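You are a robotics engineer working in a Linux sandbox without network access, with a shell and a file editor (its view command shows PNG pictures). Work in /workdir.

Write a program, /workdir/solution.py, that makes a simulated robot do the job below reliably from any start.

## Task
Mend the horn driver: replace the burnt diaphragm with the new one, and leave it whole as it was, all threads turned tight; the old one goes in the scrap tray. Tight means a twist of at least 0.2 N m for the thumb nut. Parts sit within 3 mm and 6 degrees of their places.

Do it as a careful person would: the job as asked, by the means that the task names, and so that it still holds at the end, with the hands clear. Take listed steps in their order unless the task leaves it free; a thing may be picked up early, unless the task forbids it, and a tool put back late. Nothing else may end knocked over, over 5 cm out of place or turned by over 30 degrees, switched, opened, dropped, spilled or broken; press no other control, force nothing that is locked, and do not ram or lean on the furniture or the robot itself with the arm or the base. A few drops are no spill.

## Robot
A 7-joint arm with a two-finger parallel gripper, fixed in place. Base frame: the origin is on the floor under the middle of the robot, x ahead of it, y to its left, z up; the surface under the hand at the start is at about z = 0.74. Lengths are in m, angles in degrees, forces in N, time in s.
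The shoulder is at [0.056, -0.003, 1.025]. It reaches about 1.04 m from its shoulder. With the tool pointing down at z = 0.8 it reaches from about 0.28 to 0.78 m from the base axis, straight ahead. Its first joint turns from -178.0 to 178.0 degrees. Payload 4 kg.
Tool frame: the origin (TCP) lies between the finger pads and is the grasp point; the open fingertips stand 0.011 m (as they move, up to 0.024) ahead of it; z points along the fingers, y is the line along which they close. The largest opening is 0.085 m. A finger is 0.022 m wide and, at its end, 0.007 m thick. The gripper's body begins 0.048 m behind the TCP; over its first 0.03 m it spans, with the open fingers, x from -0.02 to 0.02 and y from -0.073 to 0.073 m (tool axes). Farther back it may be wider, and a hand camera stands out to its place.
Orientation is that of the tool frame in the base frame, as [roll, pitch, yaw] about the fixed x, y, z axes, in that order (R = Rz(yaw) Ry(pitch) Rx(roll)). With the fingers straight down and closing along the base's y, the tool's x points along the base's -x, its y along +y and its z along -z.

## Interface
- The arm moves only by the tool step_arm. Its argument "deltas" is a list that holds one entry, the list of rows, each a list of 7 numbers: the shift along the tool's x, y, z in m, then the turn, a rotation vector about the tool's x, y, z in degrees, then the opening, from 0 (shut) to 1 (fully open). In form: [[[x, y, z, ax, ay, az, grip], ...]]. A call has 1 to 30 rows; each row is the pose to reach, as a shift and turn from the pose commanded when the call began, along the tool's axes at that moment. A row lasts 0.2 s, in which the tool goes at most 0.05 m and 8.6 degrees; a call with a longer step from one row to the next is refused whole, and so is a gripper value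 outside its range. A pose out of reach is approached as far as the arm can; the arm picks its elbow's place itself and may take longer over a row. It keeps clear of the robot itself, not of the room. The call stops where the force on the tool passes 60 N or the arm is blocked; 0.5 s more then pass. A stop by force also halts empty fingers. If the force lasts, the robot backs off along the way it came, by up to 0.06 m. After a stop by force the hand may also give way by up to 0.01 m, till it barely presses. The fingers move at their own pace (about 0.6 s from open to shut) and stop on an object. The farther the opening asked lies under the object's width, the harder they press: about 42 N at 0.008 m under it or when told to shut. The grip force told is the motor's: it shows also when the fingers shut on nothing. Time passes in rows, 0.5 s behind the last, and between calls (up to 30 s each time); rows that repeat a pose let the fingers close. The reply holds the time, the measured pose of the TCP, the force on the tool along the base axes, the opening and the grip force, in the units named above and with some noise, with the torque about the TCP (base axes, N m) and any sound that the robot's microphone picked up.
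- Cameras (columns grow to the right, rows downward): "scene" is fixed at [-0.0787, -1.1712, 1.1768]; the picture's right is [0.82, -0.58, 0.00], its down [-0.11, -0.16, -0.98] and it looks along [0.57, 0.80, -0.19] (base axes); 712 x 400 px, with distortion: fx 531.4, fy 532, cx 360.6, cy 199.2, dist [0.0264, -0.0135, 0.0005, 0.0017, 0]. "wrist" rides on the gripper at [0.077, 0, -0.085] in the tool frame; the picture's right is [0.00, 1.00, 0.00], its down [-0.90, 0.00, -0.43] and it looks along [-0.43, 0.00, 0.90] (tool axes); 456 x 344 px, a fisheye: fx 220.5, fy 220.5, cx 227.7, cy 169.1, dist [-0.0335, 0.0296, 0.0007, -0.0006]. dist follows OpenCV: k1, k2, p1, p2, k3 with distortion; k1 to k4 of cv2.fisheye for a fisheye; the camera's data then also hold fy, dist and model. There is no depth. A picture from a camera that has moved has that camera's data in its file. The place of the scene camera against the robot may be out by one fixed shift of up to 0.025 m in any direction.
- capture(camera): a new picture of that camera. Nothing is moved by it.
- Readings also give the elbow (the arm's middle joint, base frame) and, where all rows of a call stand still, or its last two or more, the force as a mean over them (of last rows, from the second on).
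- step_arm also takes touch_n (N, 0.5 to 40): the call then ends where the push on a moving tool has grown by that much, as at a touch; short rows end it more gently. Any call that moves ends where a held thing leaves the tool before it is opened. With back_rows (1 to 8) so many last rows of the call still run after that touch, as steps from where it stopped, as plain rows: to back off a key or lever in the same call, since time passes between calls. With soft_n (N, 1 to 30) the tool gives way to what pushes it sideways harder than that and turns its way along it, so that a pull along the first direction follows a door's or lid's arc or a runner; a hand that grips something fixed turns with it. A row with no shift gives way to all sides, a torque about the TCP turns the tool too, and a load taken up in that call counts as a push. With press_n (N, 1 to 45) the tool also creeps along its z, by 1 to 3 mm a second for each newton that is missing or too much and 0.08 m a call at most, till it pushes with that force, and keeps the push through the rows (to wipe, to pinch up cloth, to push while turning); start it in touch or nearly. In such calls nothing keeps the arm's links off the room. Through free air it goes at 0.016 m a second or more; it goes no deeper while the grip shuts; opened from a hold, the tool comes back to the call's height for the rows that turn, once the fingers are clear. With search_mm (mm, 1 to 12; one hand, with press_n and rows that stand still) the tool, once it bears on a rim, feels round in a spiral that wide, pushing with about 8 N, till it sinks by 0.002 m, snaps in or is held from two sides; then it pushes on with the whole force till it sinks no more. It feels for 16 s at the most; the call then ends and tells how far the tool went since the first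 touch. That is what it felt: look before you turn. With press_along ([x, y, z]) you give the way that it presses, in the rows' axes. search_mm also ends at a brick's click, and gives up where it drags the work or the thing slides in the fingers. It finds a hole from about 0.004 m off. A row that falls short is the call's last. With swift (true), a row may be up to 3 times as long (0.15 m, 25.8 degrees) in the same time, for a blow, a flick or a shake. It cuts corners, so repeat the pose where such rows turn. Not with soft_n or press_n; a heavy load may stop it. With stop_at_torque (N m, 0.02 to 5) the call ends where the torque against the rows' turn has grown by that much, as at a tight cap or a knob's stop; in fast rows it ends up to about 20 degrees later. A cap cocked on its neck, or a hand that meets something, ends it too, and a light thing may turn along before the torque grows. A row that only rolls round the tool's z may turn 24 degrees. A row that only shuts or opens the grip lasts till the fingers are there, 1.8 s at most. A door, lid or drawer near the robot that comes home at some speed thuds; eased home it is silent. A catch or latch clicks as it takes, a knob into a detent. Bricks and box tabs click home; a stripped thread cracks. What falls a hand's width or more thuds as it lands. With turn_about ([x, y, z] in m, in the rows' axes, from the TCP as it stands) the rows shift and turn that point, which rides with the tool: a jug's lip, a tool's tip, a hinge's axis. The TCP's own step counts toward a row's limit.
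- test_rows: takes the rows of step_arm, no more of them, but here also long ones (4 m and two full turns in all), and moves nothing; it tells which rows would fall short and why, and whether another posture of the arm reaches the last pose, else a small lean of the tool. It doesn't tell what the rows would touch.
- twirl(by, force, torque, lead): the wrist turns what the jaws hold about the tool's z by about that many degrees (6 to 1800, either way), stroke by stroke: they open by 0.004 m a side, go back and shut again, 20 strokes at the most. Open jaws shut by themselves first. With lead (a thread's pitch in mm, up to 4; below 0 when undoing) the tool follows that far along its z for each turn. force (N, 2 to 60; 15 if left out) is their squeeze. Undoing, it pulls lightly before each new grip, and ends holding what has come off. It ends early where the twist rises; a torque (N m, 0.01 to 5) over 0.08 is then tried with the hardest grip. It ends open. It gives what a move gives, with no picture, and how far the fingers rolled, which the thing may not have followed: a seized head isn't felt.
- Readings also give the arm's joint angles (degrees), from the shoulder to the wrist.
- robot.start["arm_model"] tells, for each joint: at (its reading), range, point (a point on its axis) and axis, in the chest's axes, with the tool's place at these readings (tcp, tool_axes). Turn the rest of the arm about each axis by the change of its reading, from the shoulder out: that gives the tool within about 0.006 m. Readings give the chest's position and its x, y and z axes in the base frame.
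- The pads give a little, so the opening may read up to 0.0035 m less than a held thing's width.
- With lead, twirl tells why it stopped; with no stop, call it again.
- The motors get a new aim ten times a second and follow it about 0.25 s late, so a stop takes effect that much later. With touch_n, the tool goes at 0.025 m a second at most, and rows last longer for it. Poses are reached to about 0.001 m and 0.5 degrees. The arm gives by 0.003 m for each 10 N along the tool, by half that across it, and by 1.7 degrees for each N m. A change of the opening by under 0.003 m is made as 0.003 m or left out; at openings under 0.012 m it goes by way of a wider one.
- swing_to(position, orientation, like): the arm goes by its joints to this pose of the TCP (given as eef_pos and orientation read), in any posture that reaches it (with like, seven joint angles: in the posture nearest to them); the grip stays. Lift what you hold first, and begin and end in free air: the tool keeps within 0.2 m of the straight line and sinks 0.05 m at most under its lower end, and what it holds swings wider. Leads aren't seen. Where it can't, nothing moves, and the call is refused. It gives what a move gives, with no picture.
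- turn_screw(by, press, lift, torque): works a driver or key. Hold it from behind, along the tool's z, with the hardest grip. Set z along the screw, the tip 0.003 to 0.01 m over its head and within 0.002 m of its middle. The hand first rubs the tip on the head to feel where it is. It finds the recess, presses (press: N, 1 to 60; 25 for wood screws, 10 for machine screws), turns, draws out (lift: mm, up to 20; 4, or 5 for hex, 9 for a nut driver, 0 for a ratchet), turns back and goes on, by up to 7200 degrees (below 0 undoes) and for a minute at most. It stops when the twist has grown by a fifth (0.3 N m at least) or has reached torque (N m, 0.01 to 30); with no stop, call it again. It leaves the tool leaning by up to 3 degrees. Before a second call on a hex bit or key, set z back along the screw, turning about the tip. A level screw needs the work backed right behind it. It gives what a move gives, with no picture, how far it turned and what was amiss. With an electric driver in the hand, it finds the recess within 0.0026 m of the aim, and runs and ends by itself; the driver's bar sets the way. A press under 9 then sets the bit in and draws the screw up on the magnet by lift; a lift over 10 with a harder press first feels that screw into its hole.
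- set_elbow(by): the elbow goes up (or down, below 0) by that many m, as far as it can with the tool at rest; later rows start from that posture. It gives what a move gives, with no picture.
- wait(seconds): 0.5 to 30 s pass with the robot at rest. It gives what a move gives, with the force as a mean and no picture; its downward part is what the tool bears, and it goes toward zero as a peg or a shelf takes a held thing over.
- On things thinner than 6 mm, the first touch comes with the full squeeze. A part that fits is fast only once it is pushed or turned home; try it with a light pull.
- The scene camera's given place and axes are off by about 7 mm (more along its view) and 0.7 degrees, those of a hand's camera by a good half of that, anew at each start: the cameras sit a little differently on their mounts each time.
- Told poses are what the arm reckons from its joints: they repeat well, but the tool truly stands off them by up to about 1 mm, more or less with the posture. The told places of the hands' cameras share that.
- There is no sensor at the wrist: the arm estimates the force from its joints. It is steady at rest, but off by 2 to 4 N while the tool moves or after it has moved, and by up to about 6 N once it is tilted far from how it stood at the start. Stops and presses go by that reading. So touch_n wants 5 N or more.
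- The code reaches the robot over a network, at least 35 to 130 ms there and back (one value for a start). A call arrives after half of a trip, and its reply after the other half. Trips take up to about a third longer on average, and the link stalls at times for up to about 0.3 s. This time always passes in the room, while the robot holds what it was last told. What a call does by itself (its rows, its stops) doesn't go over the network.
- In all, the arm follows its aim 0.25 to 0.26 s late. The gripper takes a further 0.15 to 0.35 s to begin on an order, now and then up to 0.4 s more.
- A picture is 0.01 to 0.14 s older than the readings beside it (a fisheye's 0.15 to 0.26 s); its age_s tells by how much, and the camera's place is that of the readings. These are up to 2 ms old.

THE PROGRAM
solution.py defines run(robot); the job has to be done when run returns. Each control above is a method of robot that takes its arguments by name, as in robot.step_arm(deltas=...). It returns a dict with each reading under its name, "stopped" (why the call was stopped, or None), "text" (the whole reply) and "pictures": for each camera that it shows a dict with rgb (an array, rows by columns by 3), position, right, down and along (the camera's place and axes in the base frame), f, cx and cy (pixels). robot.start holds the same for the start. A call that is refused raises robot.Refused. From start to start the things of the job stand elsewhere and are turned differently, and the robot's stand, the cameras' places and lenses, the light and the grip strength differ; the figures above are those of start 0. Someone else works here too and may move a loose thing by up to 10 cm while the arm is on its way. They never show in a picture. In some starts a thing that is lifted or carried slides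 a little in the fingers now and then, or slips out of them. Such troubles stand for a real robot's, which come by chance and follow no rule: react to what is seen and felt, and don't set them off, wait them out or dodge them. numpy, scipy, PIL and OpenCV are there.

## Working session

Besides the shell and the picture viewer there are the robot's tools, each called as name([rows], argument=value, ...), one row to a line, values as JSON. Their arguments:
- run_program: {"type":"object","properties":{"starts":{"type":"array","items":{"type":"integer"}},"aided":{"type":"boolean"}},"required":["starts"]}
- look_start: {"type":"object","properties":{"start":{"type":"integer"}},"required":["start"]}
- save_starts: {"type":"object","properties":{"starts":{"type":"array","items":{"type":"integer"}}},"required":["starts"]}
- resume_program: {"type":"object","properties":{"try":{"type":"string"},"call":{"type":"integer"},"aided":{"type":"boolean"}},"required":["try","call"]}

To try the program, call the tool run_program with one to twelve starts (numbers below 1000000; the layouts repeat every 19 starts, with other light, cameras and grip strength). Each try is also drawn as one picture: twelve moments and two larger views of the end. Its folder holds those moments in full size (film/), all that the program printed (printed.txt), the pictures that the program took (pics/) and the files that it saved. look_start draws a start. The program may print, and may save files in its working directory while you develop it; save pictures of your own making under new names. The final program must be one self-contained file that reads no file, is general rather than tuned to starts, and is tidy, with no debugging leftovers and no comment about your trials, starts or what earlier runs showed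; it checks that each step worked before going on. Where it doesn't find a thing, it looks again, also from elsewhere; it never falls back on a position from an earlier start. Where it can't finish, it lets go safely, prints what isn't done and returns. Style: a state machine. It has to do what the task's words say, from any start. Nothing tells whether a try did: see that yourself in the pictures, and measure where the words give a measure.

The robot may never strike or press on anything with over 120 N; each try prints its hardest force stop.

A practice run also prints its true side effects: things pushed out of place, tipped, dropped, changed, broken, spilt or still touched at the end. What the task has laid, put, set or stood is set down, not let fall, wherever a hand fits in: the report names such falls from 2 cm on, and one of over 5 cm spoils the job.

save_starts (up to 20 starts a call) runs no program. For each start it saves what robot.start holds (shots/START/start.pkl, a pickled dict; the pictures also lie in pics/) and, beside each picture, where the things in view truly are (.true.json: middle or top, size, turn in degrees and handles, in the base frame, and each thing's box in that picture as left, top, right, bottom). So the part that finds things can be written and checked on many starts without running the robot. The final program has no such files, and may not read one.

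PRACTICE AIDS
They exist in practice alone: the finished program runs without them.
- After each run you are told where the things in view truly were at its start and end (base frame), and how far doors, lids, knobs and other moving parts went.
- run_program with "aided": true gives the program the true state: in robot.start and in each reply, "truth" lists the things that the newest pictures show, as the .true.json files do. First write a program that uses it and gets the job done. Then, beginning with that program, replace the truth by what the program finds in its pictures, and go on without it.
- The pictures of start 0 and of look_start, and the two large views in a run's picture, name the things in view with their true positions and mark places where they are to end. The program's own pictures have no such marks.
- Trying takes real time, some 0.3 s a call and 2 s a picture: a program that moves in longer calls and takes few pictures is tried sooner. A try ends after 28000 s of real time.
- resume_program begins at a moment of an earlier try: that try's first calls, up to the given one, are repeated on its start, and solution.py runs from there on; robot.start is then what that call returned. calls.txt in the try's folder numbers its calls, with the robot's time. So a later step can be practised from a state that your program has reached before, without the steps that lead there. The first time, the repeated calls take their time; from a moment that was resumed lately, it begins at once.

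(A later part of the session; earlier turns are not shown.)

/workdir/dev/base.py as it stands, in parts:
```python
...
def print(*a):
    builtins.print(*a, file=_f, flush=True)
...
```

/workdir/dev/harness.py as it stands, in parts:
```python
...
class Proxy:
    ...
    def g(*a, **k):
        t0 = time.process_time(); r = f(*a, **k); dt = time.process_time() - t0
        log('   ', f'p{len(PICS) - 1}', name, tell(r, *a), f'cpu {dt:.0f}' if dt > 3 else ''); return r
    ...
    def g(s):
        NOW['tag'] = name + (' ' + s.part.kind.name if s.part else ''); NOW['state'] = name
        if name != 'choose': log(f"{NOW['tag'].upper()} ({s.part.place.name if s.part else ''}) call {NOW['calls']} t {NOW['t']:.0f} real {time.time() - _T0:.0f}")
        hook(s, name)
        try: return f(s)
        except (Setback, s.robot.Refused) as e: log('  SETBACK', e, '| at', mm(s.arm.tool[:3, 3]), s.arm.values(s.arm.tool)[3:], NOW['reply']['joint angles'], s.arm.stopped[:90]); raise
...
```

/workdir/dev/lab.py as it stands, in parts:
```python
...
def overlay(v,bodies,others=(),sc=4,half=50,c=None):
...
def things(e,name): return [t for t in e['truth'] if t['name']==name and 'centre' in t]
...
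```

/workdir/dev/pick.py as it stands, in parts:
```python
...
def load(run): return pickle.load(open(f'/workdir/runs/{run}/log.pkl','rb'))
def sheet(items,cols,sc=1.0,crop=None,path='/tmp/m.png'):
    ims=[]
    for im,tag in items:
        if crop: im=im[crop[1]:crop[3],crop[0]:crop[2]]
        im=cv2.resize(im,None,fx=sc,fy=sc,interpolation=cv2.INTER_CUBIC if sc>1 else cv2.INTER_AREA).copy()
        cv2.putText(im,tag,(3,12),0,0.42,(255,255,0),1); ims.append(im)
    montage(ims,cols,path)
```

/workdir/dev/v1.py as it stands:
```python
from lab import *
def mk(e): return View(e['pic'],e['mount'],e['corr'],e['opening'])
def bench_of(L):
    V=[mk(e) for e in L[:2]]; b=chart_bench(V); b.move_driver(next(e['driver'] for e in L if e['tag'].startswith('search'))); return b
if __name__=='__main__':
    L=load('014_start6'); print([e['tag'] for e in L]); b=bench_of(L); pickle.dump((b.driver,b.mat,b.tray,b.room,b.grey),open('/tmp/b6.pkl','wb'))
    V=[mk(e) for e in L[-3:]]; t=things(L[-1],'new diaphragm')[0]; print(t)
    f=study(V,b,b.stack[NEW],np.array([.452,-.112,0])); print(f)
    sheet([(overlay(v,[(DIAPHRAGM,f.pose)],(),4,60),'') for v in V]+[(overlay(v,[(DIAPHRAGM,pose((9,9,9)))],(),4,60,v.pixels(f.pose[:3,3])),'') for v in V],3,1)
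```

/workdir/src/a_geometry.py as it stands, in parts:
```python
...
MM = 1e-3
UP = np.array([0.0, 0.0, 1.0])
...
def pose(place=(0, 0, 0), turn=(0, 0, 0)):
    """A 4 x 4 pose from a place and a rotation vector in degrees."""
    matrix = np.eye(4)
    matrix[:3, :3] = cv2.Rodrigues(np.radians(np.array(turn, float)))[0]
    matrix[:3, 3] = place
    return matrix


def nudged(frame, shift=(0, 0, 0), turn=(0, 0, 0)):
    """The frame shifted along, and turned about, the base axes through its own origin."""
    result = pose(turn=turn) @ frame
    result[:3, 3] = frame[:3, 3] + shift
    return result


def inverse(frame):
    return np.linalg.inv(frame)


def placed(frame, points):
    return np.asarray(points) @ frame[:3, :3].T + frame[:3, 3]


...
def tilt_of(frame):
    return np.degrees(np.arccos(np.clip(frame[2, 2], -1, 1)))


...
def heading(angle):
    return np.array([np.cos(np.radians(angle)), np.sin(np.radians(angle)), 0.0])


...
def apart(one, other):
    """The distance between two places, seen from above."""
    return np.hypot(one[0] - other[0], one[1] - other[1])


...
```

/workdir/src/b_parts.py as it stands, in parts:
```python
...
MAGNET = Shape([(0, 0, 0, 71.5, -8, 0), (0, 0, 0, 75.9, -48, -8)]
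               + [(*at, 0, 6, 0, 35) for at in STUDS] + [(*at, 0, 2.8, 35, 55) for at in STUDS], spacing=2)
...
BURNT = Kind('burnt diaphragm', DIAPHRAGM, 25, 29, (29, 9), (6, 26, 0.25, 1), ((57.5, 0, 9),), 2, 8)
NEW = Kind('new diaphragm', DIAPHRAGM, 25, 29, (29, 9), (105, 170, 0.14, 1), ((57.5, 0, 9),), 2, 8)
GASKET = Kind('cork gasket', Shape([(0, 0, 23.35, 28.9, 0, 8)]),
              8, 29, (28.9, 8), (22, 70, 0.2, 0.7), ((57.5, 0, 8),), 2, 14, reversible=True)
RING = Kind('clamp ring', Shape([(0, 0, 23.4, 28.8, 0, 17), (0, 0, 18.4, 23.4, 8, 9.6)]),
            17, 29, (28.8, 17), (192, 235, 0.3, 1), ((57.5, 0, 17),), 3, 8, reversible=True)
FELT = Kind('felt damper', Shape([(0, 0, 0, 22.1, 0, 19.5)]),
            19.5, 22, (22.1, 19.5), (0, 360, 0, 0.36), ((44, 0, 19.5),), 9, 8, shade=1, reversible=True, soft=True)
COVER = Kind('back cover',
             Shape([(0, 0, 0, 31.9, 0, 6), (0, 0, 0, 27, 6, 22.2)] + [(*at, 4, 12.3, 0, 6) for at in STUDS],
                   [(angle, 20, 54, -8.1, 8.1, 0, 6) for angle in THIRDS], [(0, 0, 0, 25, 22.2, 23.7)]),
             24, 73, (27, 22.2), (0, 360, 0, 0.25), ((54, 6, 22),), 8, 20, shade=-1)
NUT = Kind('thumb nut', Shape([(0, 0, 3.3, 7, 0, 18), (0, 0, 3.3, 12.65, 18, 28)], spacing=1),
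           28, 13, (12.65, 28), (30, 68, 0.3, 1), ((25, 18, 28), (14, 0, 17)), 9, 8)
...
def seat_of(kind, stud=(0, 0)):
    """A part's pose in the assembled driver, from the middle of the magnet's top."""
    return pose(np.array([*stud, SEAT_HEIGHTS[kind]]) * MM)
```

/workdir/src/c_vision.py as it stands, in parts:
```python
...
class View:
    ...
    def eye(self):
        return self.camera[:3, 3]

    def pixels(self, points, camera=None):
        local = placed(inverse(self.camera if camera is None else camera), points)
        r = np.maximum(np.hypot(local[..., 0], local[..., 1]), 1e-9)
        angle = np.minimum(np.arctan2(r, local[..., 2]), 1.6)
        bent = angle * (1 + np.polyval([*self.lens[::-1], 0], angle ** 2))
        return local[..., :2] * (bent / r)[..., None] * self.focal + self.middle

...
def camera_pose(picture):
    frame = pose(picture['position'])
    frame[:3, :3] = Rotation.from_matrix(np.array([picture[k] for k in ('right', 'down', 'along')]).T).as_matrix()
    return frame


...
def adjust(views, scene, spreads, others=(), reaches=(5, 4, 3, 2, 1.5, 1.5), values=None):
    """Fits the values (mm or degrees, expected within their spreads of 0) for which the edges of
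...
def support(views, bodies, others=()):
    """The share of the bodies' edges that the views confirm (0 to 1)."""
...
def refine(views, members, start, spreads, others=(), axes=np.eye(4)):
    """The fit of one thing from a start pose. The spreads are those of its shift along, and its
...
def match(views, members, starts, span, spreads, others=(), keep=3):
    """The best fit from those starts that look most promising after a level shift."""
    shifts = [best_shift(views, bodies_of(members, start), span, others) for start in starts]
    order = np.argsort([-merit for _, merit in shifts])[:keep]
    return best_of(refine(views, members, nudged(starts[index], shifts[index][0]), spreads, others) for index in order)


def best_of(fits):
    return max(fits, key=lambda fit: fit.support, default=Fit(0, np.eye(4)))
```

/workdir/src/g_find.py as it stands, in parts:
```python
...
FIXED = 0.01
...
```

View /workdir/runs/015_start45/film.png

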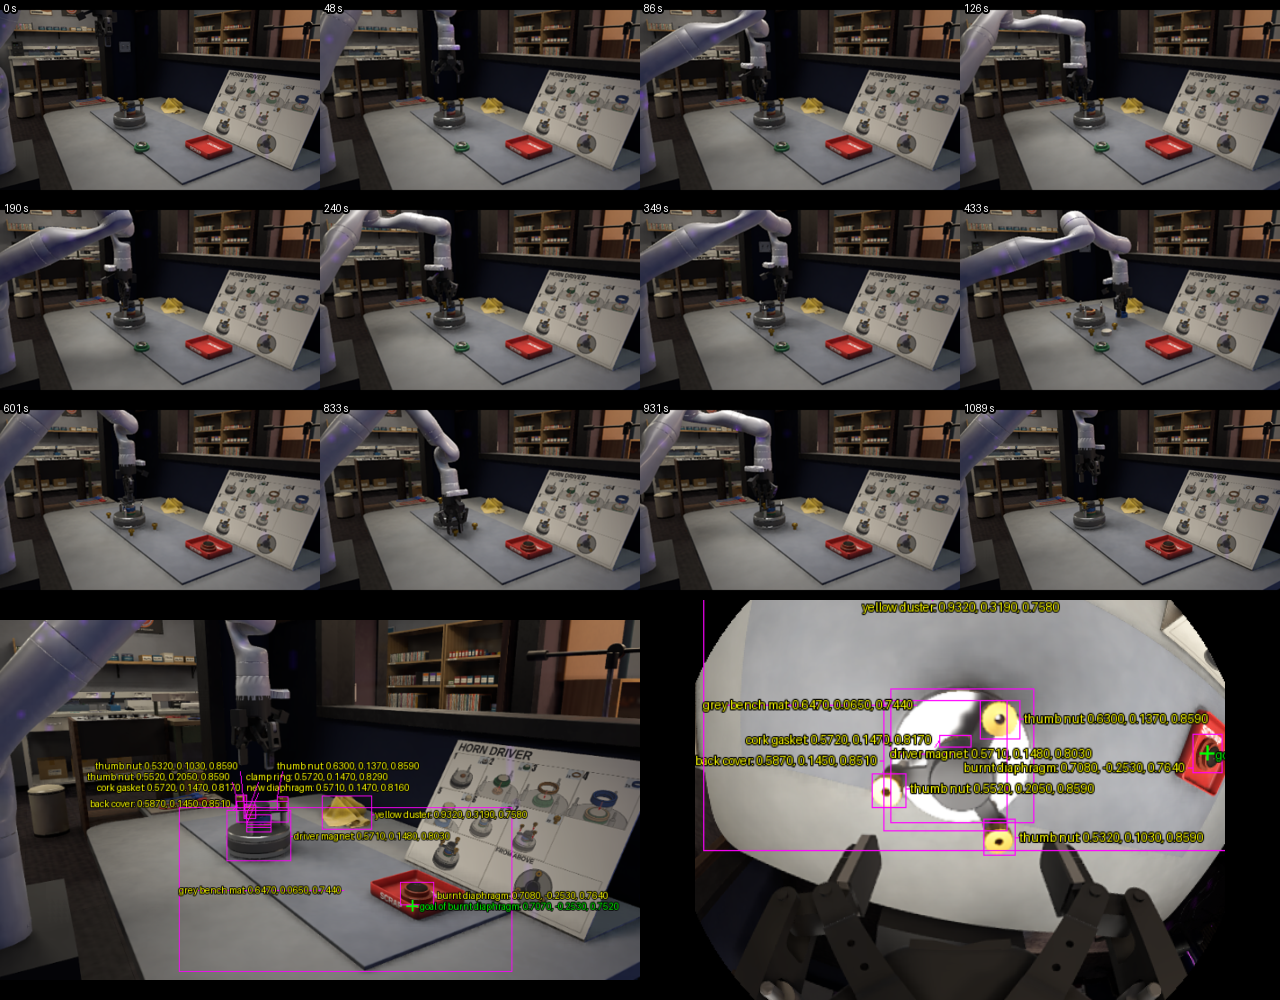

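```bash
cd /workdir; sed -n '/call 31[0-9]/,/^SCREW/p' runs/015_start45/out.txt | cut -c1-150 | sed 's/\[-*[0-9.]*, -*[0-9.]*, -*[0-9.]*, .*//' | head -75
```

```text
LOCATE THUMB NUT (BENCH) call 311 t 734 real 1483
    grasp w 25.0 open 39.0 rest 0 at [523.5  19.9 780.6] tw 31 [ 0. -0.] cpu 0
    p83 fit_lying 0.77 err [-0.3  0.2 -0.2] tilt 0.0/0 
TAKE THUMB NUT (BENCH) call 313 t 738 real 1488
    p84 fit_lying 0.58 err [-0.6  0.2 -0.2] tilt 0.0/0 
    p85 fit_held 0.58 err [ 0.  -0.2  0.5] tilt 2.4/0 hold [-0.4 -0.1 32.5] open 25.5 
FIT THUMB NUT (HAND) call 319 t 744 real 1499
    p86 fit_held 0.47 err [-2.1 -2.3 -3.4] tilt 2.6/2 hold [-2.7 -0.2 35.7] open 25.5 
    p86 fit_driver 0.65 err [-0.3  0.2 -0.2] yaw 0.2 
    p87 fit_held 0.49 err [-2.8 -2.6 -3.2] tilt 0.2/1 hold [-2.6 -0.2 35.7] open 25.5 
    p87 fit_driver 0.66 err [-0.2  0.6 -0.2] yaw 0.3 
    touch 4.9 lateral [-0.1 -0.2] at [535.1 105.1 886.5] tw 37 [-0.2  0.8] 
    >> 327 step_arm {'the tool went since the first touch': [-0.0013, -0.0013, -0.0082]} stopped in row 3: it sank and bears again, or is held from tw
  SETBACK the thumb nut does not go into its seat | at [535.9 105.2 899.5] [49.5 -0.3  1. ] 
FIT THUMB NUT (HAND) call 328 t 761 real 1538
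    p88 fit_held 0.45 err [ 0.3 -1.6 -3.7] tilt 0.9/7 hold [-2.  -0.3 35.7] open 24.8 
    p88 fit_driver 0.61 err [-0.2 -0.4 -0.2] yaw 0.1 
    p89 fit_held 0.48 err [-0.4 -1.1 -3.9] tilt 0.4/6 hold [-2.1 -0.3 35.7] open 24.8 
    p89 fit_driver 0.60 err [-0.8  0.3 -0.2] yaw 0.2 
    touch -3.2 lateral [0.4 0.2] at [532.  104.9 886.5] tw 97 [0.  0.6] 
  SETBACK the thumb nut does not go into its seat | at [531.5 104.8 900. ] [109.5  -0.2   0.2] 
FIT THUMB NUT (HAND) call 335 t 772 real 1559
    p90 fit_held 0.38 err [ 2.  -0.3 -3.9] tilt 3.3/7 hold [-4.1 -0.2 35.8] open 24.8 
    p90 fit_driver 0.58 err [-0.5  0.4 -0.2] yaw 0.3 
    touch -4.2 lateral [ 2.  -0.6] at [530.5 103.8 886.8] tw 157 [0.1 3.4] 
  SETBACK the thumb nut does not go into its seat | at [529.2 104.2 900. ] [169.5   0.1   3.4] 
FIT THUMB NUT (HAND) call 340 t 781 real 1577
    p91 fit_held 0.61 err [-2.5  0.4 -3.7] tilt 3.1/1 hold [-5.  -0.3 35.7] open 24.8 
    p91 fit_driver 0.59 err [-0.7  0.5 -0.2] yaw -0.1 
    touch 3.9 lateral [-0.5  0.2] at [532.9 102.3 886.8] tw -23 [-0.5 -6.1] 
    >> 347 step_arm {'the tool went since the first touch': [-0.0007, 0.0006, -0.008]} stopped in row 3: it sank and bears again, or is held from two 
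  SETBACK the thumb nut does not go into its seat | at [533.3 101.6 899.8] [-11.   -0.4  -5.8] 
FIT THUMB NUT (HAND) call 348 t 796 real 1610
    p92 fit_held 0.47 err [-0.1  2.2 -4.1] tilt 1.3/0 hold [-5.1 -0.4 35.7] open 24.5 
    p92 fit_driver 0.54 err [-0.   0.3 -0.2] yaw -0.1 
    touch 2.5 lateral [-0.2  1.4] at [531.7 102.  886.8] tw -83 [-6.2 -3.3] 
    >> 354 step_arm {'the tool went since the first touch': [0.0, 0.0, -0.0002]} stopped in row 3: it sank and bears again, or is held from two sides;
  SETBACK the thumb nut does not go into its seat | at [531.6 101.9 899.7] [-71.1  -6.   -3.3] 
FIT THUMB NUT (HAND) call 355 t 814 real 1654
    p93 fit_held 0.52 err [ 1.2  0.7 -4.5] tilt 0.9/1 hold [-5.4 -0.3 35.6] open 24.5 
    p93 fit_driver 0.55 err [-0.4  0.3 -0.2] yaw 0.4 
    touch -4.1 lateral [0.9 1. ] at [531.6 102.8 886.8] tw -143 [-6.4  4.3] 
  SETBACK the thumb nut does not go into its seat | at [531.4 102.6 900.1] [-130.5   -6.5    4.2] 
FIT THUMB NUT (HAND) call 360 t 822 real 1668
    p94 fit_held 0.52 err [ 0.6  1.  -4. ] tilt 0.6/0 hold [-5.7 -0.2 35.5] open 24.5 
SET_DOWN THUMB NUT (HAND) call 362 t 824 real 1672
    p95 fit_held 0.55 err [-0.1  1.5 -3.3] tilt 1.3/1 hold [-6.3 -0.3 35.4] open 24.5 
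    touch -3.4 lateral [ 0.1 -0. ] at [535.1   7.7 783.8] tw -92 [-9.6 -0.8] 
    p96 fit_lying 0.77 err [-0.  -0.2 -0.2] tilt 0.0/0 
LOCATE THUMB NUT (BENCH) call 369 t 834 real 1688
    grasp w 25.0 open 39.0 rest 0 at [535.    5.8 780.6] tw -86 [-0.  0.] cpu 0
    p97 fit_lying 0.74 err [ 0.1 -0.1 -0.2] tilt 0.0/0 
TAKE THUMB NUT (BENCH) call 371 t 836 real 1691
    p98 fit_lying 0.57 err [ 0.6  0.5 -0.2] tilt 0.0/0 
    p99 fit_held 0.52 err [-0.9  0.7  0.1] tilt 0.6/0 hold [-0.8  0.  33. ] open 24.5 
FIT THUMB NUT (HAND) call 377 t 843 real 1701
    p100 fit_held 0.46 err [-0.   0.3 -0.2] tilt 1.8/1 hold [-0.2 -0.3 32.7] open 24.5 
    p100 fit_driver 0.52 err [-0.3 -0.2 -0.2] yaw -0.1 
    p101 fit_held 0.54 err [0.1 0.2 0.2] tilt 1.1/1 hold [-0.7 -0.3 32.7] open 24.5 
    p101 fit_driver 0.52 err [-0.5  0.5 -0.2] yaw -0.1 
    p102 fit_held 0.56 err [ 0.5  0.4 -0.2] tilt 0.4/2 hold [-0.8 -0.3 32.7] open 24.5 
    p102 fit_driver 0.51 err [-0.5  0.3 -0.2] yaw -0.3 
    touch -0.1 lateral [ 1.3 -0.1] at [530.9 103.2 883.5] tw -84 [-1.4 -1.7] 
    p103 fit_driver 0.58 err [-0.4 -0.1 -0.2] yaw -0.3 
    p103 fit_on_stud 0.68 err [ 0.  -0.2 -1.1] tilt 0.0/0 rise 5.1 
SCREW THUMB NUT (LOOSE) call 388 t 855 real 1727
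```

```bash
cd /workdir; sed -n '/^LOCATE NEW/,/^LOCATE CLAMP/p' runs/015_start55/out.txt | cut -c1-130 | sed 's/\[-*[0-9.]*, -*[0-9.]*, -*[0-9.]*, .*//' | head -75; grep -B9 -A8 'p95 fit_held' runs/015_start47/out.txt | cut -c1-130
```

```text
LOCATE NEW DIAPHRAGM (ASTRAY) call 190 t 498 real 997
    grasp w 57.5 open 71.5 rest 0 at [ 496.8 -143.1  767.6] tw 17 [ -0.2 -15.1] cpu 0
    p49 fit_lying 0.59 err [-0.1 -0.1 -0. ] tilt 15.1/14 
TAKE NEW DIAPHRAGM (ASTRAY) call 192 t 502 real 1001
    p50 fit_lying 0.51 err [ 0.1 -0.2 -0. ] tilt 15.1/14 
    p51 fit_held 0.63 err [-0.7  0.4  0.2] tilt 12.9/14 hold [-1.1 -0.2 20.1] open 57.2 
FIT NEW DIAPHRAGM (HAND) call 198 t 510 real 1013
SET_DOWN NEW DIAPHRAGM (HAND) call 198 t 510 real 1013
    p52 fit_held 0.54 err [-1.1  0.2  0.9] tilt 3.3/2 hold [-0.7 -0.2 19.8] open 57.2 
    touch 1.3 lateral [-0.  -0.7] at [ 561.  -196.2  767.6] tw 21 [0.1 0.8] 
    p53 fit_lying 0.51 err [-0.2  0.6  0.3] tilt 0.0/0 
LOCATE NEW DIAPHRAGM (BENCH) call 205 t 521 real 1031
    grasp w 57.5 open 71.5 rest 0 at [ 560.8 -196.4  769.2] tw 20 [-0.  0.] cpu 0
    p54 fit_lying 0.52 err [-0.1  0.9  0.3] tilt 0.0/0 
TAKE NEW DIAPHRAGM (BENCH) call 207 t 523 real 1034
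    p55 fit_lying 0.53 err [-0.5  0.6  0.3] tilt 0.0/0 
    p56 fit_held 0.55 err [0.3 0.2 0.2] tilt 1.0/0 hold [ 0.1 -0.2 20.5] open 57.2 
FIT NEW DIAPHRAGM (HAND) call 213 t 531 real 1046
    p57 fit_held 0.57 err [-0.2 -0.1 -0. ] tilt 0.1/1 hold [ 0.  -0.2 20.7] open 57.2 
    p57 fit_driver 0.62 err [-0.2 -0.  -0.2] yaw 0.3 
    touch 0.8 lateral [-0.1  0.4] at [590.6  51.7 824.5] tw -7 [ 0.1 -0.5] 
    p58 fit_driver 0.69 err [-0.2 -0.4 -0.2] yaw 0.5 
    p58 fit_lying 0.60 err [-0.6 -0.1  0.3] tilt 0.0/0 
LOCATE CORK GASKET (BENCH) call 220 t 542 real 1065
    grasp w 57.5 open 71.5 rest 0 at [451.5 116.5 761.2] tw -48 [ 0. -0.] cpu 0
    p59 fit_lying 0.73 err [-0.5  1.  -0.2] tilt 0.0/0 
TAKE CORK GASKET (BENCH) call 222 t 545 real 1069
    p60 fit_lying 0.66 err [-1.   0.9 -0.2] tilt 0.0/0 
    p61 fit_held 0.65 err [-0.8  1.  -0.5] tilt 0.8/1 hold [-1.7 -0.2 21.9] open 56.4 
FIT CORK GASKET (HAND) call 228 t 553 real 1080
    p62 fit_held 0.49 err [-1.   2.4 -8.2] tilt 5.9/1 hold [-3.3 -0.3 22.7] open 56.4 
    p62 fit_driver 0.53 err [ 0.3  0.3 -0.2] yaw 0.3 
    p63 fit_held 0.46 err [-1.8  3.8 -7.8] tilt 0.4/5 hold [-3.4 -0.2 22.9] open 56.4 
    p63 fit_driver 0.46 err [ 0.4  0.6 -0.2] yaw 0.4 
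    touch 2.1 lateral [-0.  -0.2] at [593.8  47.5 835.3] tw -67 [5.  2.5] 
    p64 fit_driver 0.48 err [ 0.2  0.2 -0.2] yaw -0.0 
    p64 fit_lying 0.55 err [ 1.   0.4 -7.2] tilt 0.0/15 
LOCATE CORK GASKET (ASTRAY) call 237 t 566 real 1103
    grasp w 57.5 open 71.5 rest 0 at [594.   49.4 834.2] tw -7 [0. 0.] cpu 0
    p65 fit_driver 0.62 err [ 0.1 -0.3 -0.2] yaw 0.1 
    p65 fit_lying 0.44 err [-0.9 -0.8 -7.2] tilt 0.0/15 
TAKE CORK GASKET (ASTRAY) call 239 t 570 real 1107
    p66 fit_lying 0.48 err [-2.6 -0.5 -7.2] tilt 0.0/15 
    p67 fit_held 0.39 err [ -4.1  -0.5 -10.5] tilt 1.1/13 hold [-3.   0.3 24. ] open 58.0 
FIT CORK GASKET (HAND) call 245 t 578 real 1121
    p68 fit_held 0.36 err [ -4.2  -0.8 -10.4] tilt 0.2/14 hold [-2.9  0.4 23.8] open 58.0 
SET_DOWN CORK GASKET (HAND) call 247 t 580 real 1125
    p69 fit_held 0.32 err [-6.5 -0.6 -9.8] tilt 13.3/14 hold [-5.9  0.5 23.8] open 58.0 
    touch -3.3 lateral [-0.2 -0.2] at [455.5 152.3 763.7] tw -23 [-0.1  1.1] 
    p70 fit_lying 0.67 err [-0.7  0.5 -0.2] tilt 0.0/0 
LOCATE CORK GASKET (BENCH) call 254 t 594 real 1143
    grasp w 57.5 open 71.5 rest 0 at [455.3 152.5 761.2] tw -23 [-0. -0.] cpu 0
    p71 fit_lying 0.71 err [-0.4  0.3 -0.2] tilt 0.0/0 
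TAKE CORK GASKET (BENCH) call 256 t 596 real 1145
    p72 fit_lying 0.66 err [-1.5  0.4 -0.2] tilt 0.0/0 
    p73 fit_held 0.63 err [-0.9  0.   0. ] tilt 0.8/0 hold [-1.7 -0.3 21. ] open 57.6 
FIT CORK GASKET (HAND) call 262 t 604 real 1157
    p74 fit_held 0.62 err [-0.8 -0.2 -0.4] tilt 1.0/1 hold [-1.6 -0.2 21. ] open 57.6 
    p74 fit_driver 0.57 err [-0.6  0.1 -0.2] yaw -0.2 
    touch -0.3 lateral [ 0.3 -0.2] at [591.8  52.  833.8] tw -8 [-0.4 -0.4] 
    p75 fit_driver 0.63 err [-0.3 -0.  -0.2] yaw 0.2 
    p75 fit_lying 0.67 err [ 0.  -0.3 -0.2] tilt 0.0/0 
LOCATE CLAMP RING (BENCH) call 269 t 615 real 1175
LOCATE THUMB NUT (BENCH) call 352 t 880 real 1737
    grasp w 25.0 open 39.0 rest 0 at [607.1 -16.8 780.7] tw 8 [ 0. -0.] cpu 0
    p91 fit_lying 0.71 err [-1.1  0.1 -0.1] tilt 0.0/0 
TAKE THUMB NUT (BENCH) call 354 t 883 real 1741
    p92 fit_lying 0.57 err [-1.3  0.1 -0.1] tilt 0.0/0 
    p93 fit_held 0.56 err [-1.2 -0.5 -0.2] tilt 2.3/0 hold [-0.8  0.1 32.6] open 25.5 
FIT THUMB NUT (HAND) call 360 t 890 real 1755
    p94 fit_held 0.40 err [-2.4 -1.9 -3.1] tilt 0.2/2 hold [-2.6  0.  35.3] open 25.5 
    p94 fit_driver 0.53 err [-0.6  0.9 -0.1] yaw -0.2 
    p95 fit_held 0.39 err [-6.  -4.1 -6.6] tilt 16.2/2 hold [-3.3  0.1 38.3] open 25.5 
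SET_DOWN THUMB NUT (HAND) call 364 t 895 real 1767
    p96 fit_held 0.43 err [-1.9  9.4 -4. ] tilt 2.4/14 hold [-3.4  0.1 38.1] open 25.5 
    touch -2.1 lateral [ 0.5 -0.2] at [598.  -29.5 783.6] tw -80 [15.6  2.4] [-25.8, 54.7, -26.8, 79.8, 8.4, 53.8, -79.8]
    p97 fit_lying 0.69 err [-0.   0.6 -0.1] tilt 0.0/0 
LOCATE THUMB NUT (BENCH) call 372 t 910 real 1795
    grasp w 25.0 open 39.0 rest 0 at [597.  -21.4 780.7] tw -81 [-0.  0.] cpu 0
    p98 fit_lying 0.75 err [ 0.3 -0.1 -0.1] tilt 0.0/0 
TAKE THUMB NUT (BENCH) call 374 t 912 real 1799
```

```bash
cd /workdir/dev; cat > v4.py <<'E'
from v1 import *
ims=[]
for run,idx in (('015_start45',(85,86,87)),('015_start47',(93,94,95)),('015_start55',(61,62,63))):
    L=load(run)
    for i in idx:
        v=mk(L[i]); c=v.pixels(placed(v.tool,(0,0,0.015)))
        ims.append((overlay(v,[(NUT.shape,pose((9,9,9)))],(),3,70,c),f'{run} {i}'))
sheet(ims,3,1)
E
python v4.py
```

```text
(no output)
```

View /tmp/m.png

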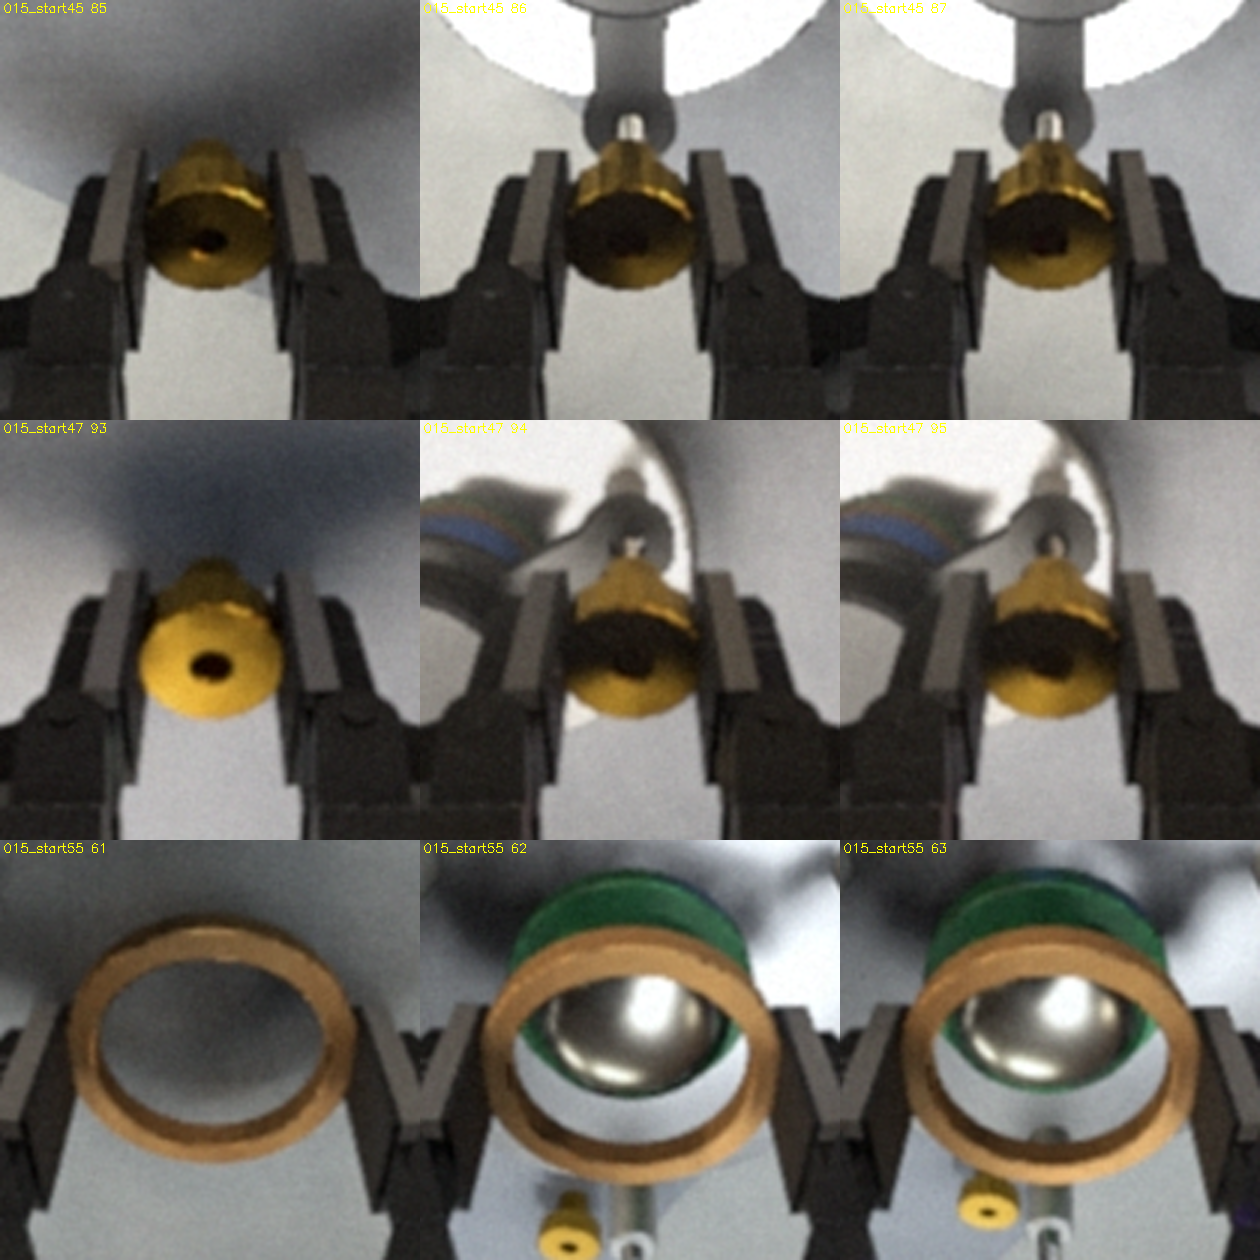

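```bash
cd /workdir/dev; cat > v5.py <<'E'
from v1 import *
import re,glob
KINDS={k.name:k for k in (BURNT,NEW,GASKET,RING,FELT,COVER,NUT)}
def held(run):
    L=load(run); out=[]; tag=''
    for l in open(f'/workdir/runs/{run}/out.txt'):
        if re.match('[A-Z]',l): tag=l.split()[0]
        m=re.match(r'\s+p(\d+) fit_held ([\d.]+).*hold \[([^\]]+)\]',l)
        if m:
            e=L[int(m[1])]; kind=KINDS[e['tag'].split(' ',1)[1]]; tool=camera_pose(e['pic'])@inverse(e['mount'])
            ts=things(e,kind.name)
            if not ts: continue
            t=min(ts,key=lambda t:np.linalg.norm(t['centre']-tool[:3,3])); c=np.array(t['centre'])
            if kind is COVER: c=c-0.0153*heading(t['yaw']+90)
            out.append(dict(run=run,i=int(m[1]),e=e,kind=kind,first=tag in('TAKE','UNSCREW'),tag=tag,mid=placed(inverse(tool),c),tilt=t['tilt'],tool=tool))
    return out
if __name__=='__main__':
  for d in sorted(glob.glob(f'/workdir/runs/{sys.argv[1]}_*')):
    H=held(d.split('/')[-1])
    for a,b in zip(H,H[1:]):
        if not b['first'] and np.linalg.norm(b['mid']-a['mid'])>1.9e-3: print(b['run'],b['i'],b['tag'],b['kind'].name,(b['mid']-a['mid'])*1e3,'tilt',a['tilt'],b['tilt'],'tool %.0f %.0f'%(180-tilt_of(a['tool']),180-tilt_of(b['tool'])),'open %.1f %.1f'%(a['e']['opening']*1e3,b['e']['opening']*1e3))
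E
python v5.py 015; sed -n '226,231p' ../runs/015_start55/calls.txt | cut -c1-260
```

```text
015_start41 68 FIT felt damper [-0.46 -0.59  6.5 ] tilt 0 0 tool 0 0 open 36.1 36.1
015_start43 74 FIT back cover [ 0.27 -0.27  2.21] tilt 0 0 tool 0 0 open 54.0 54.0
015_start55 62 FIT cork gasket [-0.56 -0.22 -6.91] tilt 1 1 tool 0 1 open 56.4 56.4
226 551.2 s step_arm
227 552.8 s step_arm
228 553.0 s capture
229 556.4 s step_arm
230 556.5 s capture
231 558.4 s step_arm
```

```bash
cd /workdir/dev; cat > v6.py <<'E'
from v5 import *
rng=np.random.default_rng(0); R=[]
def members(h):
    kind=h['kind']; sq=np.eye(4)
    if kind.soft: sq[:3,:3]-=(1-h['e']['opening']/0.044)*np.outer(h['hold'][1,:3],h['hold'][1,:3])
    return [(kind.shape,sq)]
def steady(v,h,hold): return refine([v],members(h),v.tool@hold,(1.5,0.3,FIXED,FIXED,FIXED,2 if h['kind'] is COVER else FIXED),(),v.tool)
def broad(v,h,hold): return best_of(refine([v],members(h),v.tool@nudged(hold,(x*MM,0,z*MM)),(1.5,0.3,1.5,FIXED,2,2 if h['kind'] is COVER else FIXED),(),v.tool) for x,z in itertools.product((-6,-2,2,6),(-6,-2,2,6)))
def data(pat):
  out=[]
  for d in sorted(glob.glob(f'/workdir/runs/{pat}')):
    for h in held(d.split('/')[-1]):
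        if h['tilt']>2: continue
        kind=h['kind']; t=min(things(h['e'],kind.name),key=lambda t:np.linalg.norm(t['centre']-h['tool'][:3,3]))
        h['hold']=inverse(h['tool'])@pose(placed(h['tool'],h['mid']),UP*(t['yaw']+90))@pose(-kind.middle); h['hold'][1,3]-=placed(h['hold'],kind.middle)[1]
        out.append(h)
  return out
if __name__=='__main__':
  for h in data('015_*'):
    if h['tag']!='FIT': continue
    v=mk(h['e']); res=[]
    for k in range(4):
        a=rng.uniform(0,2*np.pi); s=(0,2.5,4,7)[k]*MM*np.array([np.cos(a),0,np.sin(a)])
        prior=nudged(h['hold'],-s); f=steady(v,h,prior); g=broad(v,h,prior)
        res.append((s,f.support,(inverse(v.tool)@f.pose)[:3,3]-prior[:3,3],g.support,(inverse(v.tool)@g.pose)[:3,3]-prior[:3,3]))
    R.append((h['run'],h['i'],h['kind'].name,res))
  pickle.dump(R,open('/tmp/v6.pkl','wb'))
E
time python v6.py; cat > v7.py <<'E'
import pickle,numpy as np
np.set_printoptions(precision=2,suppress=True,linewidth=170)
R=pickle.load(open('/tmp/v6.pkl','rb'))
for name in sorted({r[2] for r in R}):
    rs=[r[3] for r in R if r[2]==name]; print(name,len(rs))
    a=np.array([(r[0][1],r[0][3]-r[0][1],abs(r[0][2][0])*1e3) for r in rs]); print('  still: steady sup',np.percentile(a[:,0],(0,10,50)),'gain',np.percentile(a[:,1],(50,90,100)),'dx',np.percentile(a[:,2],(50,90,100)))
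    for k in (1,2,3):
        a=np.array([(r[k][3]-r[k][1],abs(r[k][2][0])*1e3,np.linalg.norm(r[k][4]-r[k][0])*1e3,abs(r[k][2][0]-r[k][0][0])*1e3) for r in rs]); det=(a[:,0]>.08)|(a[:,1]>2)
        print('  slide',k,'detected %.2f'%det.mean(),'broad err',np.percentile(a[:,2],(50,90,100)),'missed x err',np.sort(a[~det,3])[-6:])
E
python v7.py
```

```text
back cover 14
  still: steady sup [0.48 0.51 0.59] gain [0.03 0.13 0.15] dx [0.78 1.23 1.28]
  slide 1 detected 0.79 broad err [1.02 1.6  1.76] missed x err [0.13 0.34 0.57]
  slide 2 detected 1.00 broad err [1.02 1.55 1.79] missed x err []
  slide 3 detected 1.00 broad err [1.01 1.44 1.77] missed x err []
clamp ring 13
  still: steady sup [0.62 0.63 0.67] gain [0.02 0.04 0.07] dx [0.6  1.29 1.84]
  slide 1 detected 0.85 broad err [1.12 1.53 2.09] missed x err [0.47 0.5 ]
  slide 2 detected 1.00 broad err [1.08 1.41 1.99] missed x err []
  slide 3 detected 1.00 broad err [1.11 1.49 2.02] missed x err []
cork gasket 15
  still: steady sup [0.55 0.59 0.65] gain [0.01 0.05 0.07] dx [0.53 1.13 1.28]
  slide 1 detected 0.80 broad err [0.81 1.15 1.16] missed x err [0.41 0.87 1.01]
  slide 2 detected 1.00 broad err [0.65 1.15 1.31] missed x err []
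  slide 3 detected 1.00 broad err [0.74 1.03 1.48] missed x err []
felt damper 11
  still: steady sup [0.45 0.49 0.56] gain [0.06 0.15 0.18] dx [0.21 0.6  1.22]
  slide 1 detected 0.82 broad err [0.6  1.1  2.68] missed x err [1.06 1.79]
  slide 2 detected 1.00 broad err [0.96 1.62 1.92] missed x err []
  slide 3 detected 1.00 broad err [1.18 1.7  5.2 ] missed x err []
new diaphragm 13
  still: steady sup [0.48 0.5  0.59] gain [0.03 0.13 0.15] dx [0.7  1.08 1.48]
  slide 1 detected 0.69 broad err [0.94 2.01 2.54] missed x err [0.18 0.22 1.04 1.34]
  slide 2 detected 1.00 broad err [1.16 2.15 2.43] missed x err []
  slide 3 detected 1.00 broad err [1.02 1.95 2.45] missed x err []
thumb nut 46
  still: steady sup [0.4  0.44 0.51] gain [0.02 0.09 0.2 ] dx [0.53 1.16 2.11]
  slide 1 detected 0.65 broad err [1.1  3.23 7.23] missed x err [1.61 1.67 1.71 1.75 1.88 2.27]
  slide 2 detected 0.89 broad err [1.18 2.77 6.23] missed x err [1.74 2.23 2.32 2.7  3.4 ]
  slide 3 detected 0.98 broad err [1.19 3.65 5.69] missed x err [3.77]
real	3m35.676s
user	3m34.439s
sys	0m1.456s
```

```bash
cd /workdir; for s in 38 42; do grep -A3 -E '^(LOCATE|TAKE|FIT) FELT' runs/015_start$s/out.txt | grep -E 'FELT|fit_lying' | cut -c1-100; grep -A12 '^FIT FELT' runs/015_start$s/out.txt | grep -m1 fit_lying; done; cd dev; cat > v4.py <<'E'
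from v1 import *
ims=[]
for run,idx in (('015_start38',(28,29,30,71)),('015_start42',(28,29,30,31)),('015_start45',(28,29,69,70))):
    L=load(run)
    for i in idx:
        v=mk(L[i]); t=things(L[i],'felt damper')[0]; T=pose(t['centre'])@pose(-FELT.middle)
        ims.append((overlay(v,[(FELT.shape,T)],(),2.5,70) if 0 else cv2.resize(overlay(v,[(FELT.shape,pose((9,9,9)))],(),3,60,v.pixels(T[:3,3])),(360,360)),f'{run} {i} {L[i]["tag"][:6]}'))
sheet(ims,4,1)
E
python v4.py
```

```text
LOCATE FELT DAMPER (SEAT) call 129 t 401 real 827
    p28 fit_lying 0.78 err [0.4 0.3 0.5] tilt 0.0/0 
TAKE FELT DAMPER (SEAT) call 131 t 405 real 832
    p29 fit_lying 0.68 err [ 0.5 -0.2  0.5] tilt 0.0/0 
SET_DOWN FELT DAMPER (HAND) call 137 t 412 real 849
LOCATE FELT DAMPER (BENCH) call 241 t 564 real 1099
    p66 fit_lying 0.67 err [ 1.6 -0.1  0. ] tilt 0.0/0 
TAKE FELT DAMPER (BENCH) call 243 t 568 real 1103
    p67 fit_lying 0.56 err [1.1 0.1 0. ] tilt 0.0/0 
FIT FELT DAMPER (HAND) call 249 t 575 real 1116
LOCATE FELT DAMPER (ASTRAY) call 258 t 586 real 1137
    p72 fit_lying 0.51 err [ 4.6 -1.7  0.5] tilt 0.0/0 
TAKE FELT DAMPER (ASTRAY) call 260 t 588 real 1140
    p73 fit_lying 0.61 err [0.7 0.1 0.5] tilt 0.0/0 
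LOCATE FELT DAMPER (ASTRAY) call 264 t 593 real 1146
    p74 fit_lying 0.56 err [ 0.5 -0.7  0.5] tilt 0.0/0 
    p71 fit_lying 0.52 err [ 4.3 -1.4  0.5] tilt 0.0/0 
LOCATE FELT DAMPER (SEAT) call 127 t 421 real 904
    p28 fit_lying 0.85 err [ 0.5 -0.7 -0.2] tilt 0.0/0 
TAKE FELT DAMPER (SEAT) call 129 t 425 real 909
    p29 fit_lying 0.73 err [-0.3 -0.7 -0.2] tilt 0.0/0 
SET_DOWN FELT DAMPER (HAND) call 135 t 432 real 923
LOCATE FELT DAMPER (BENCH) call 235 t 584 real 1156
    p64 fit_lying 0.63 err [-0.7 -1.4 -0.7] tilt 0.0/0 
TAKE FELT DAMPER (BENCH) call 237 t 588 real 1161
    p65 fit_lying 0.62 err [-0.3 -1.7 -0.7] tilt 0.0/0 
FIT FELT DAMPER (HAND) call 243 t 595 real 1171
LOCATE FELT DAMPER (ASTRAY) call 250 t 605 real 1189
    p69 fit_lying 0.53 err [ 4.4 -0.6 -0.2] tilt 0.0/0 
TAKE FELT DAMPER (ASTRAY) call 252 t 607 real 1192
    p70 fit_lying 0.63 err [ 0.6 -1.1 -0.2] tilt 0.0/0 
LOCATE FELT DAMPER (ASTRAY) call 256 t 612 real 1197
    p71 fit_lying 0.48 err [ 3.5  1.8 -0.2] tilt 0.0/0 
TAKE FELT DAMPER (ASTRAY) call 258 t 614 real 1201
    p72 fit_lying 0.69 err [ 0.5 -0.7 -0.2] tilt 0.0/0 
LOCATE FELT DAMPER (ASTRAY) call 262 t 620 real 1206
    p73 fit_lying 0.71 err [ 0.5 -0.9 -0.2] tilt 0.0/0 
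    p68 fit_lying 0.55 err [ 3.9 -0.9 -0.2] tilt 0.0/0 
```

View /tmp/m.png

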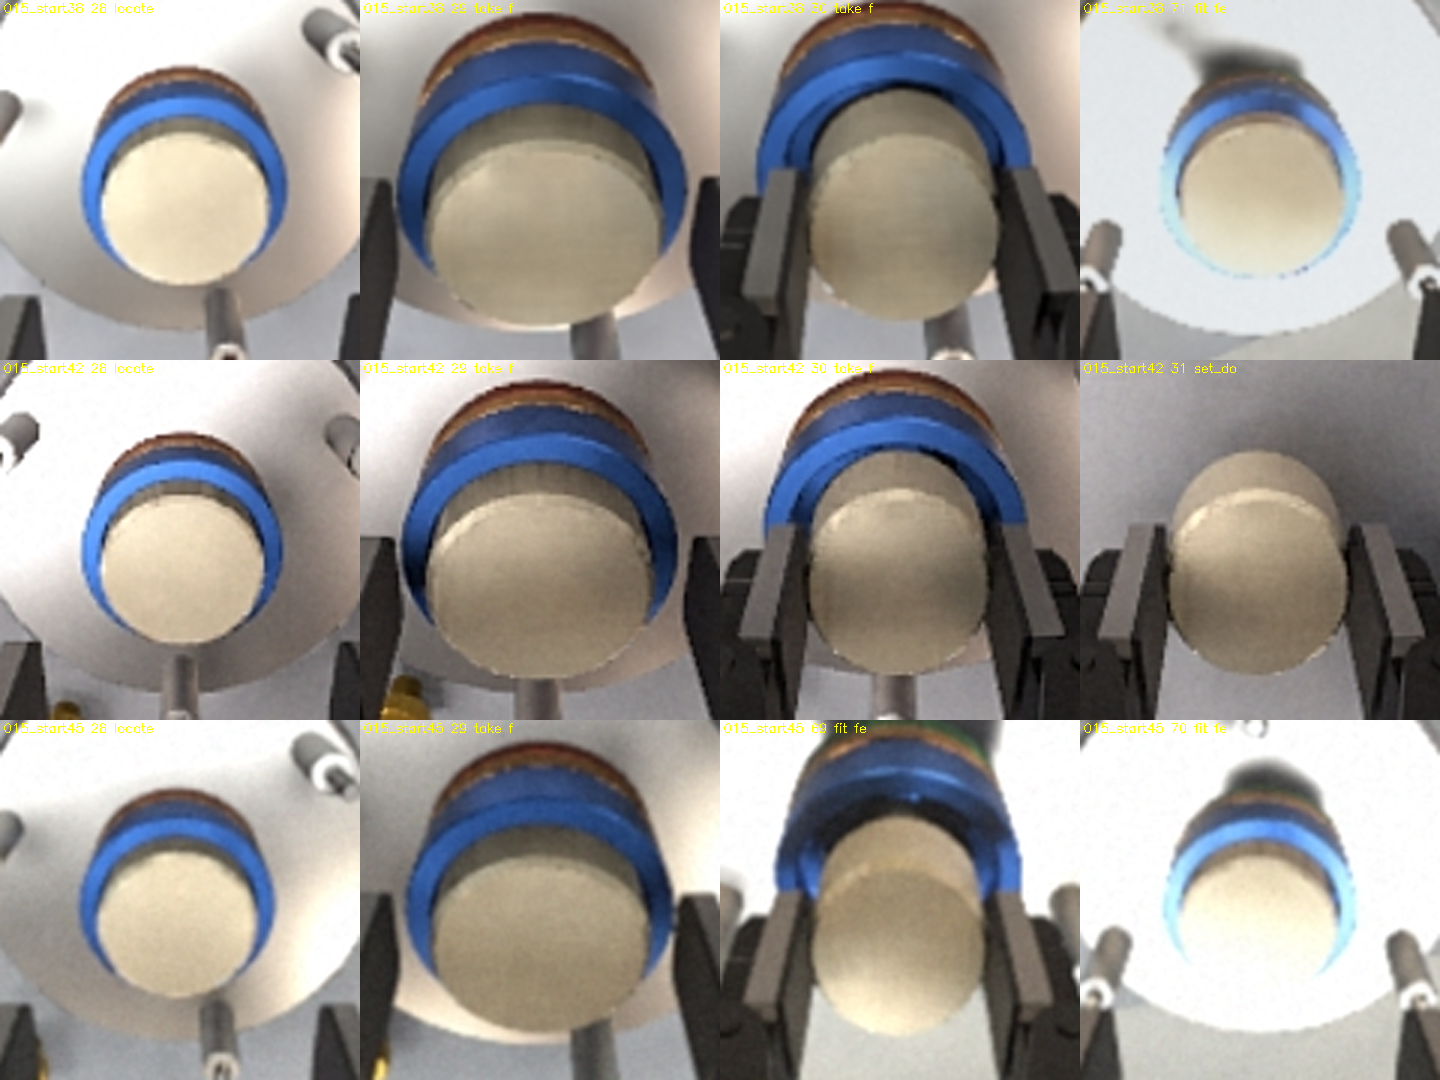

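```bash
cd /workdir/dev; cat > v8.py <<'E'
from v5 import *
rng=np.random.default_rng(0); R=[]
for d in sorted(glob.glob('/workdir/runs/015_*')):
    run=d.split('/')[-1]; L=load(run)
    for l in open(d+'/out.txt'):
        m=re.match(r'\s+p(\d+) fit_lying',l)
        if not m: continue
        e=L[int(m[1])]
        if 'felt' not in e['tag'] or not things(e,'felt damper'): continue
        t=things(e,'felt damper')[0]; c=np.array(t['centre'])
        if c[2]<.8 or int(m[1])<40: continue
        v=mk(e); D=e['driver']; others=[(MAGNET,D)]+[(k.shape,D@seat_of(k)) for k in (NEW,GASKET,RING)]; T=D@seat_of(FELT)
        out=[]
        for sp,re_ in ((3,(5,4,3,2,1.5,1.5)),(.3,(5,4,3,2,1.5,1.5)),(1,(2.5,2,1.5,1.5))):
            val=adjust([v],lambda x:([(FELT.shape,nudged(T,(*x*MM,0)))],None),(sp,sp),others,re_); F=nudged(T,(*val*MM,0)); out.append('%.2f %.1f'%(support([v],[(FELT.shape,F)],others),apart(F[:3,3],c)*1e3))
        f=match([v],FELT.members,[T],4*MM,(3,3,FIXED,FIXED,FIXED,FIXED),others)
        print(run,m[1],e['tag'][:6],'prior %.1f'%(apart(T[:3,3],c)*1e3),out,'match %.2f %.1f'%(f.support,apart(f.pose[:3,3],c)*1e3))
E
python v8.py
```

```text
015_start38 71 fit fe prior 0.7 ['0.57 1.2', '0.42 0.8', '0.56 1.1'] match 0.52 4.5
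015_start38 72 locate prior 0.7 ['0.48 0.7', '0.39 0.7', '0.48 0.7'] match 0.51 4.9
015_start38 73 take f prior 0.7 ['0.62 0.7', '0.51 0.4', '0.62 0.7'] match 0.61 0.7
015_start38 74 locate prior 0.7 ['0.56 0.9', '0.39 0.7', '0.56 0.8'] match 0.56 0.9
015_start39 69 fit fe prior 1.6 ['0.52 0.8', '0.44 1.7', '0.44 1.8'] match 0.52 0.8
015_start40 69 fit fe prior 0.2 ['0.58 0.7', '0.54 0.3', '0.58 0.6'] match 0.55 5.2
015_start41 70 fit fe prior 1.3 ['0.51 1.7', '0.51 1.4', '0.51 1.6'] match 0.51 1.7
015_start42 68 fit fe prior 1.7 ['0.51 1.2', '0.40 1.5', '0.50 1.1'] match 0.55 4.1
015_start42 69 locate prior 1.7 ['0.53 1.3', '0.44 1.5', '0.54 1.2'] match 0.53 4.4
015_start42 70 take f prior 1.7 ['0.64 1.2', '0.48 1.3', '0.63 1.2'] match 0.63 1.2
015_start42 71 locate prior 1.7 ['0.52 0.8', '0.40 1.4', '0.52 0.9'] match 0.52 0.8
015_start42 72 take f prior 1.7 ['0.69 0.9', '0.54 1.1', '0.69 0.9'] match 0.69 0.9
015_start42 73 locate prior 1.7 ['0.70 1.1', '0.60 1.4', '0.70 1.1'] match 0.70 1.1
015_start43 70 fit fe prior 1.4 ['0.63 1.3', '0.49 1.2', '0.64 1.2'] match 0.63 1.3
015_start44 77 fit fe prior 2.1 ['0.76 0.7', '0.61 1.3', '0.75 0.8'] match 0.76 0.7
015_start45 70 fit fe prior 0.8 ['0.43 1.2', '0.30 0.8', '0.43 1.0'] match 0.44 1.2
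015_start47 69 fit fe prior 0.8 ['0.41 1.1', '0.39 0.8', '0.41 1.0'] match 0.49 5.4
015_start52 69 fit fe prior 0.5 ['0.48 1.0', '0.32 0.4', '0.48 1.0'] match 0.48 1.0
015_start54 71 fit fe prior 0.7 ['0.48 0.3', '0.43 0.3', '0.48 0.3'] match 0.48 4.6
015_start55 86 fit fe prior 1.5 ['0.53 0.8', '0.35 1.5', '0.44 0.1'] match 0.53 0.9
```

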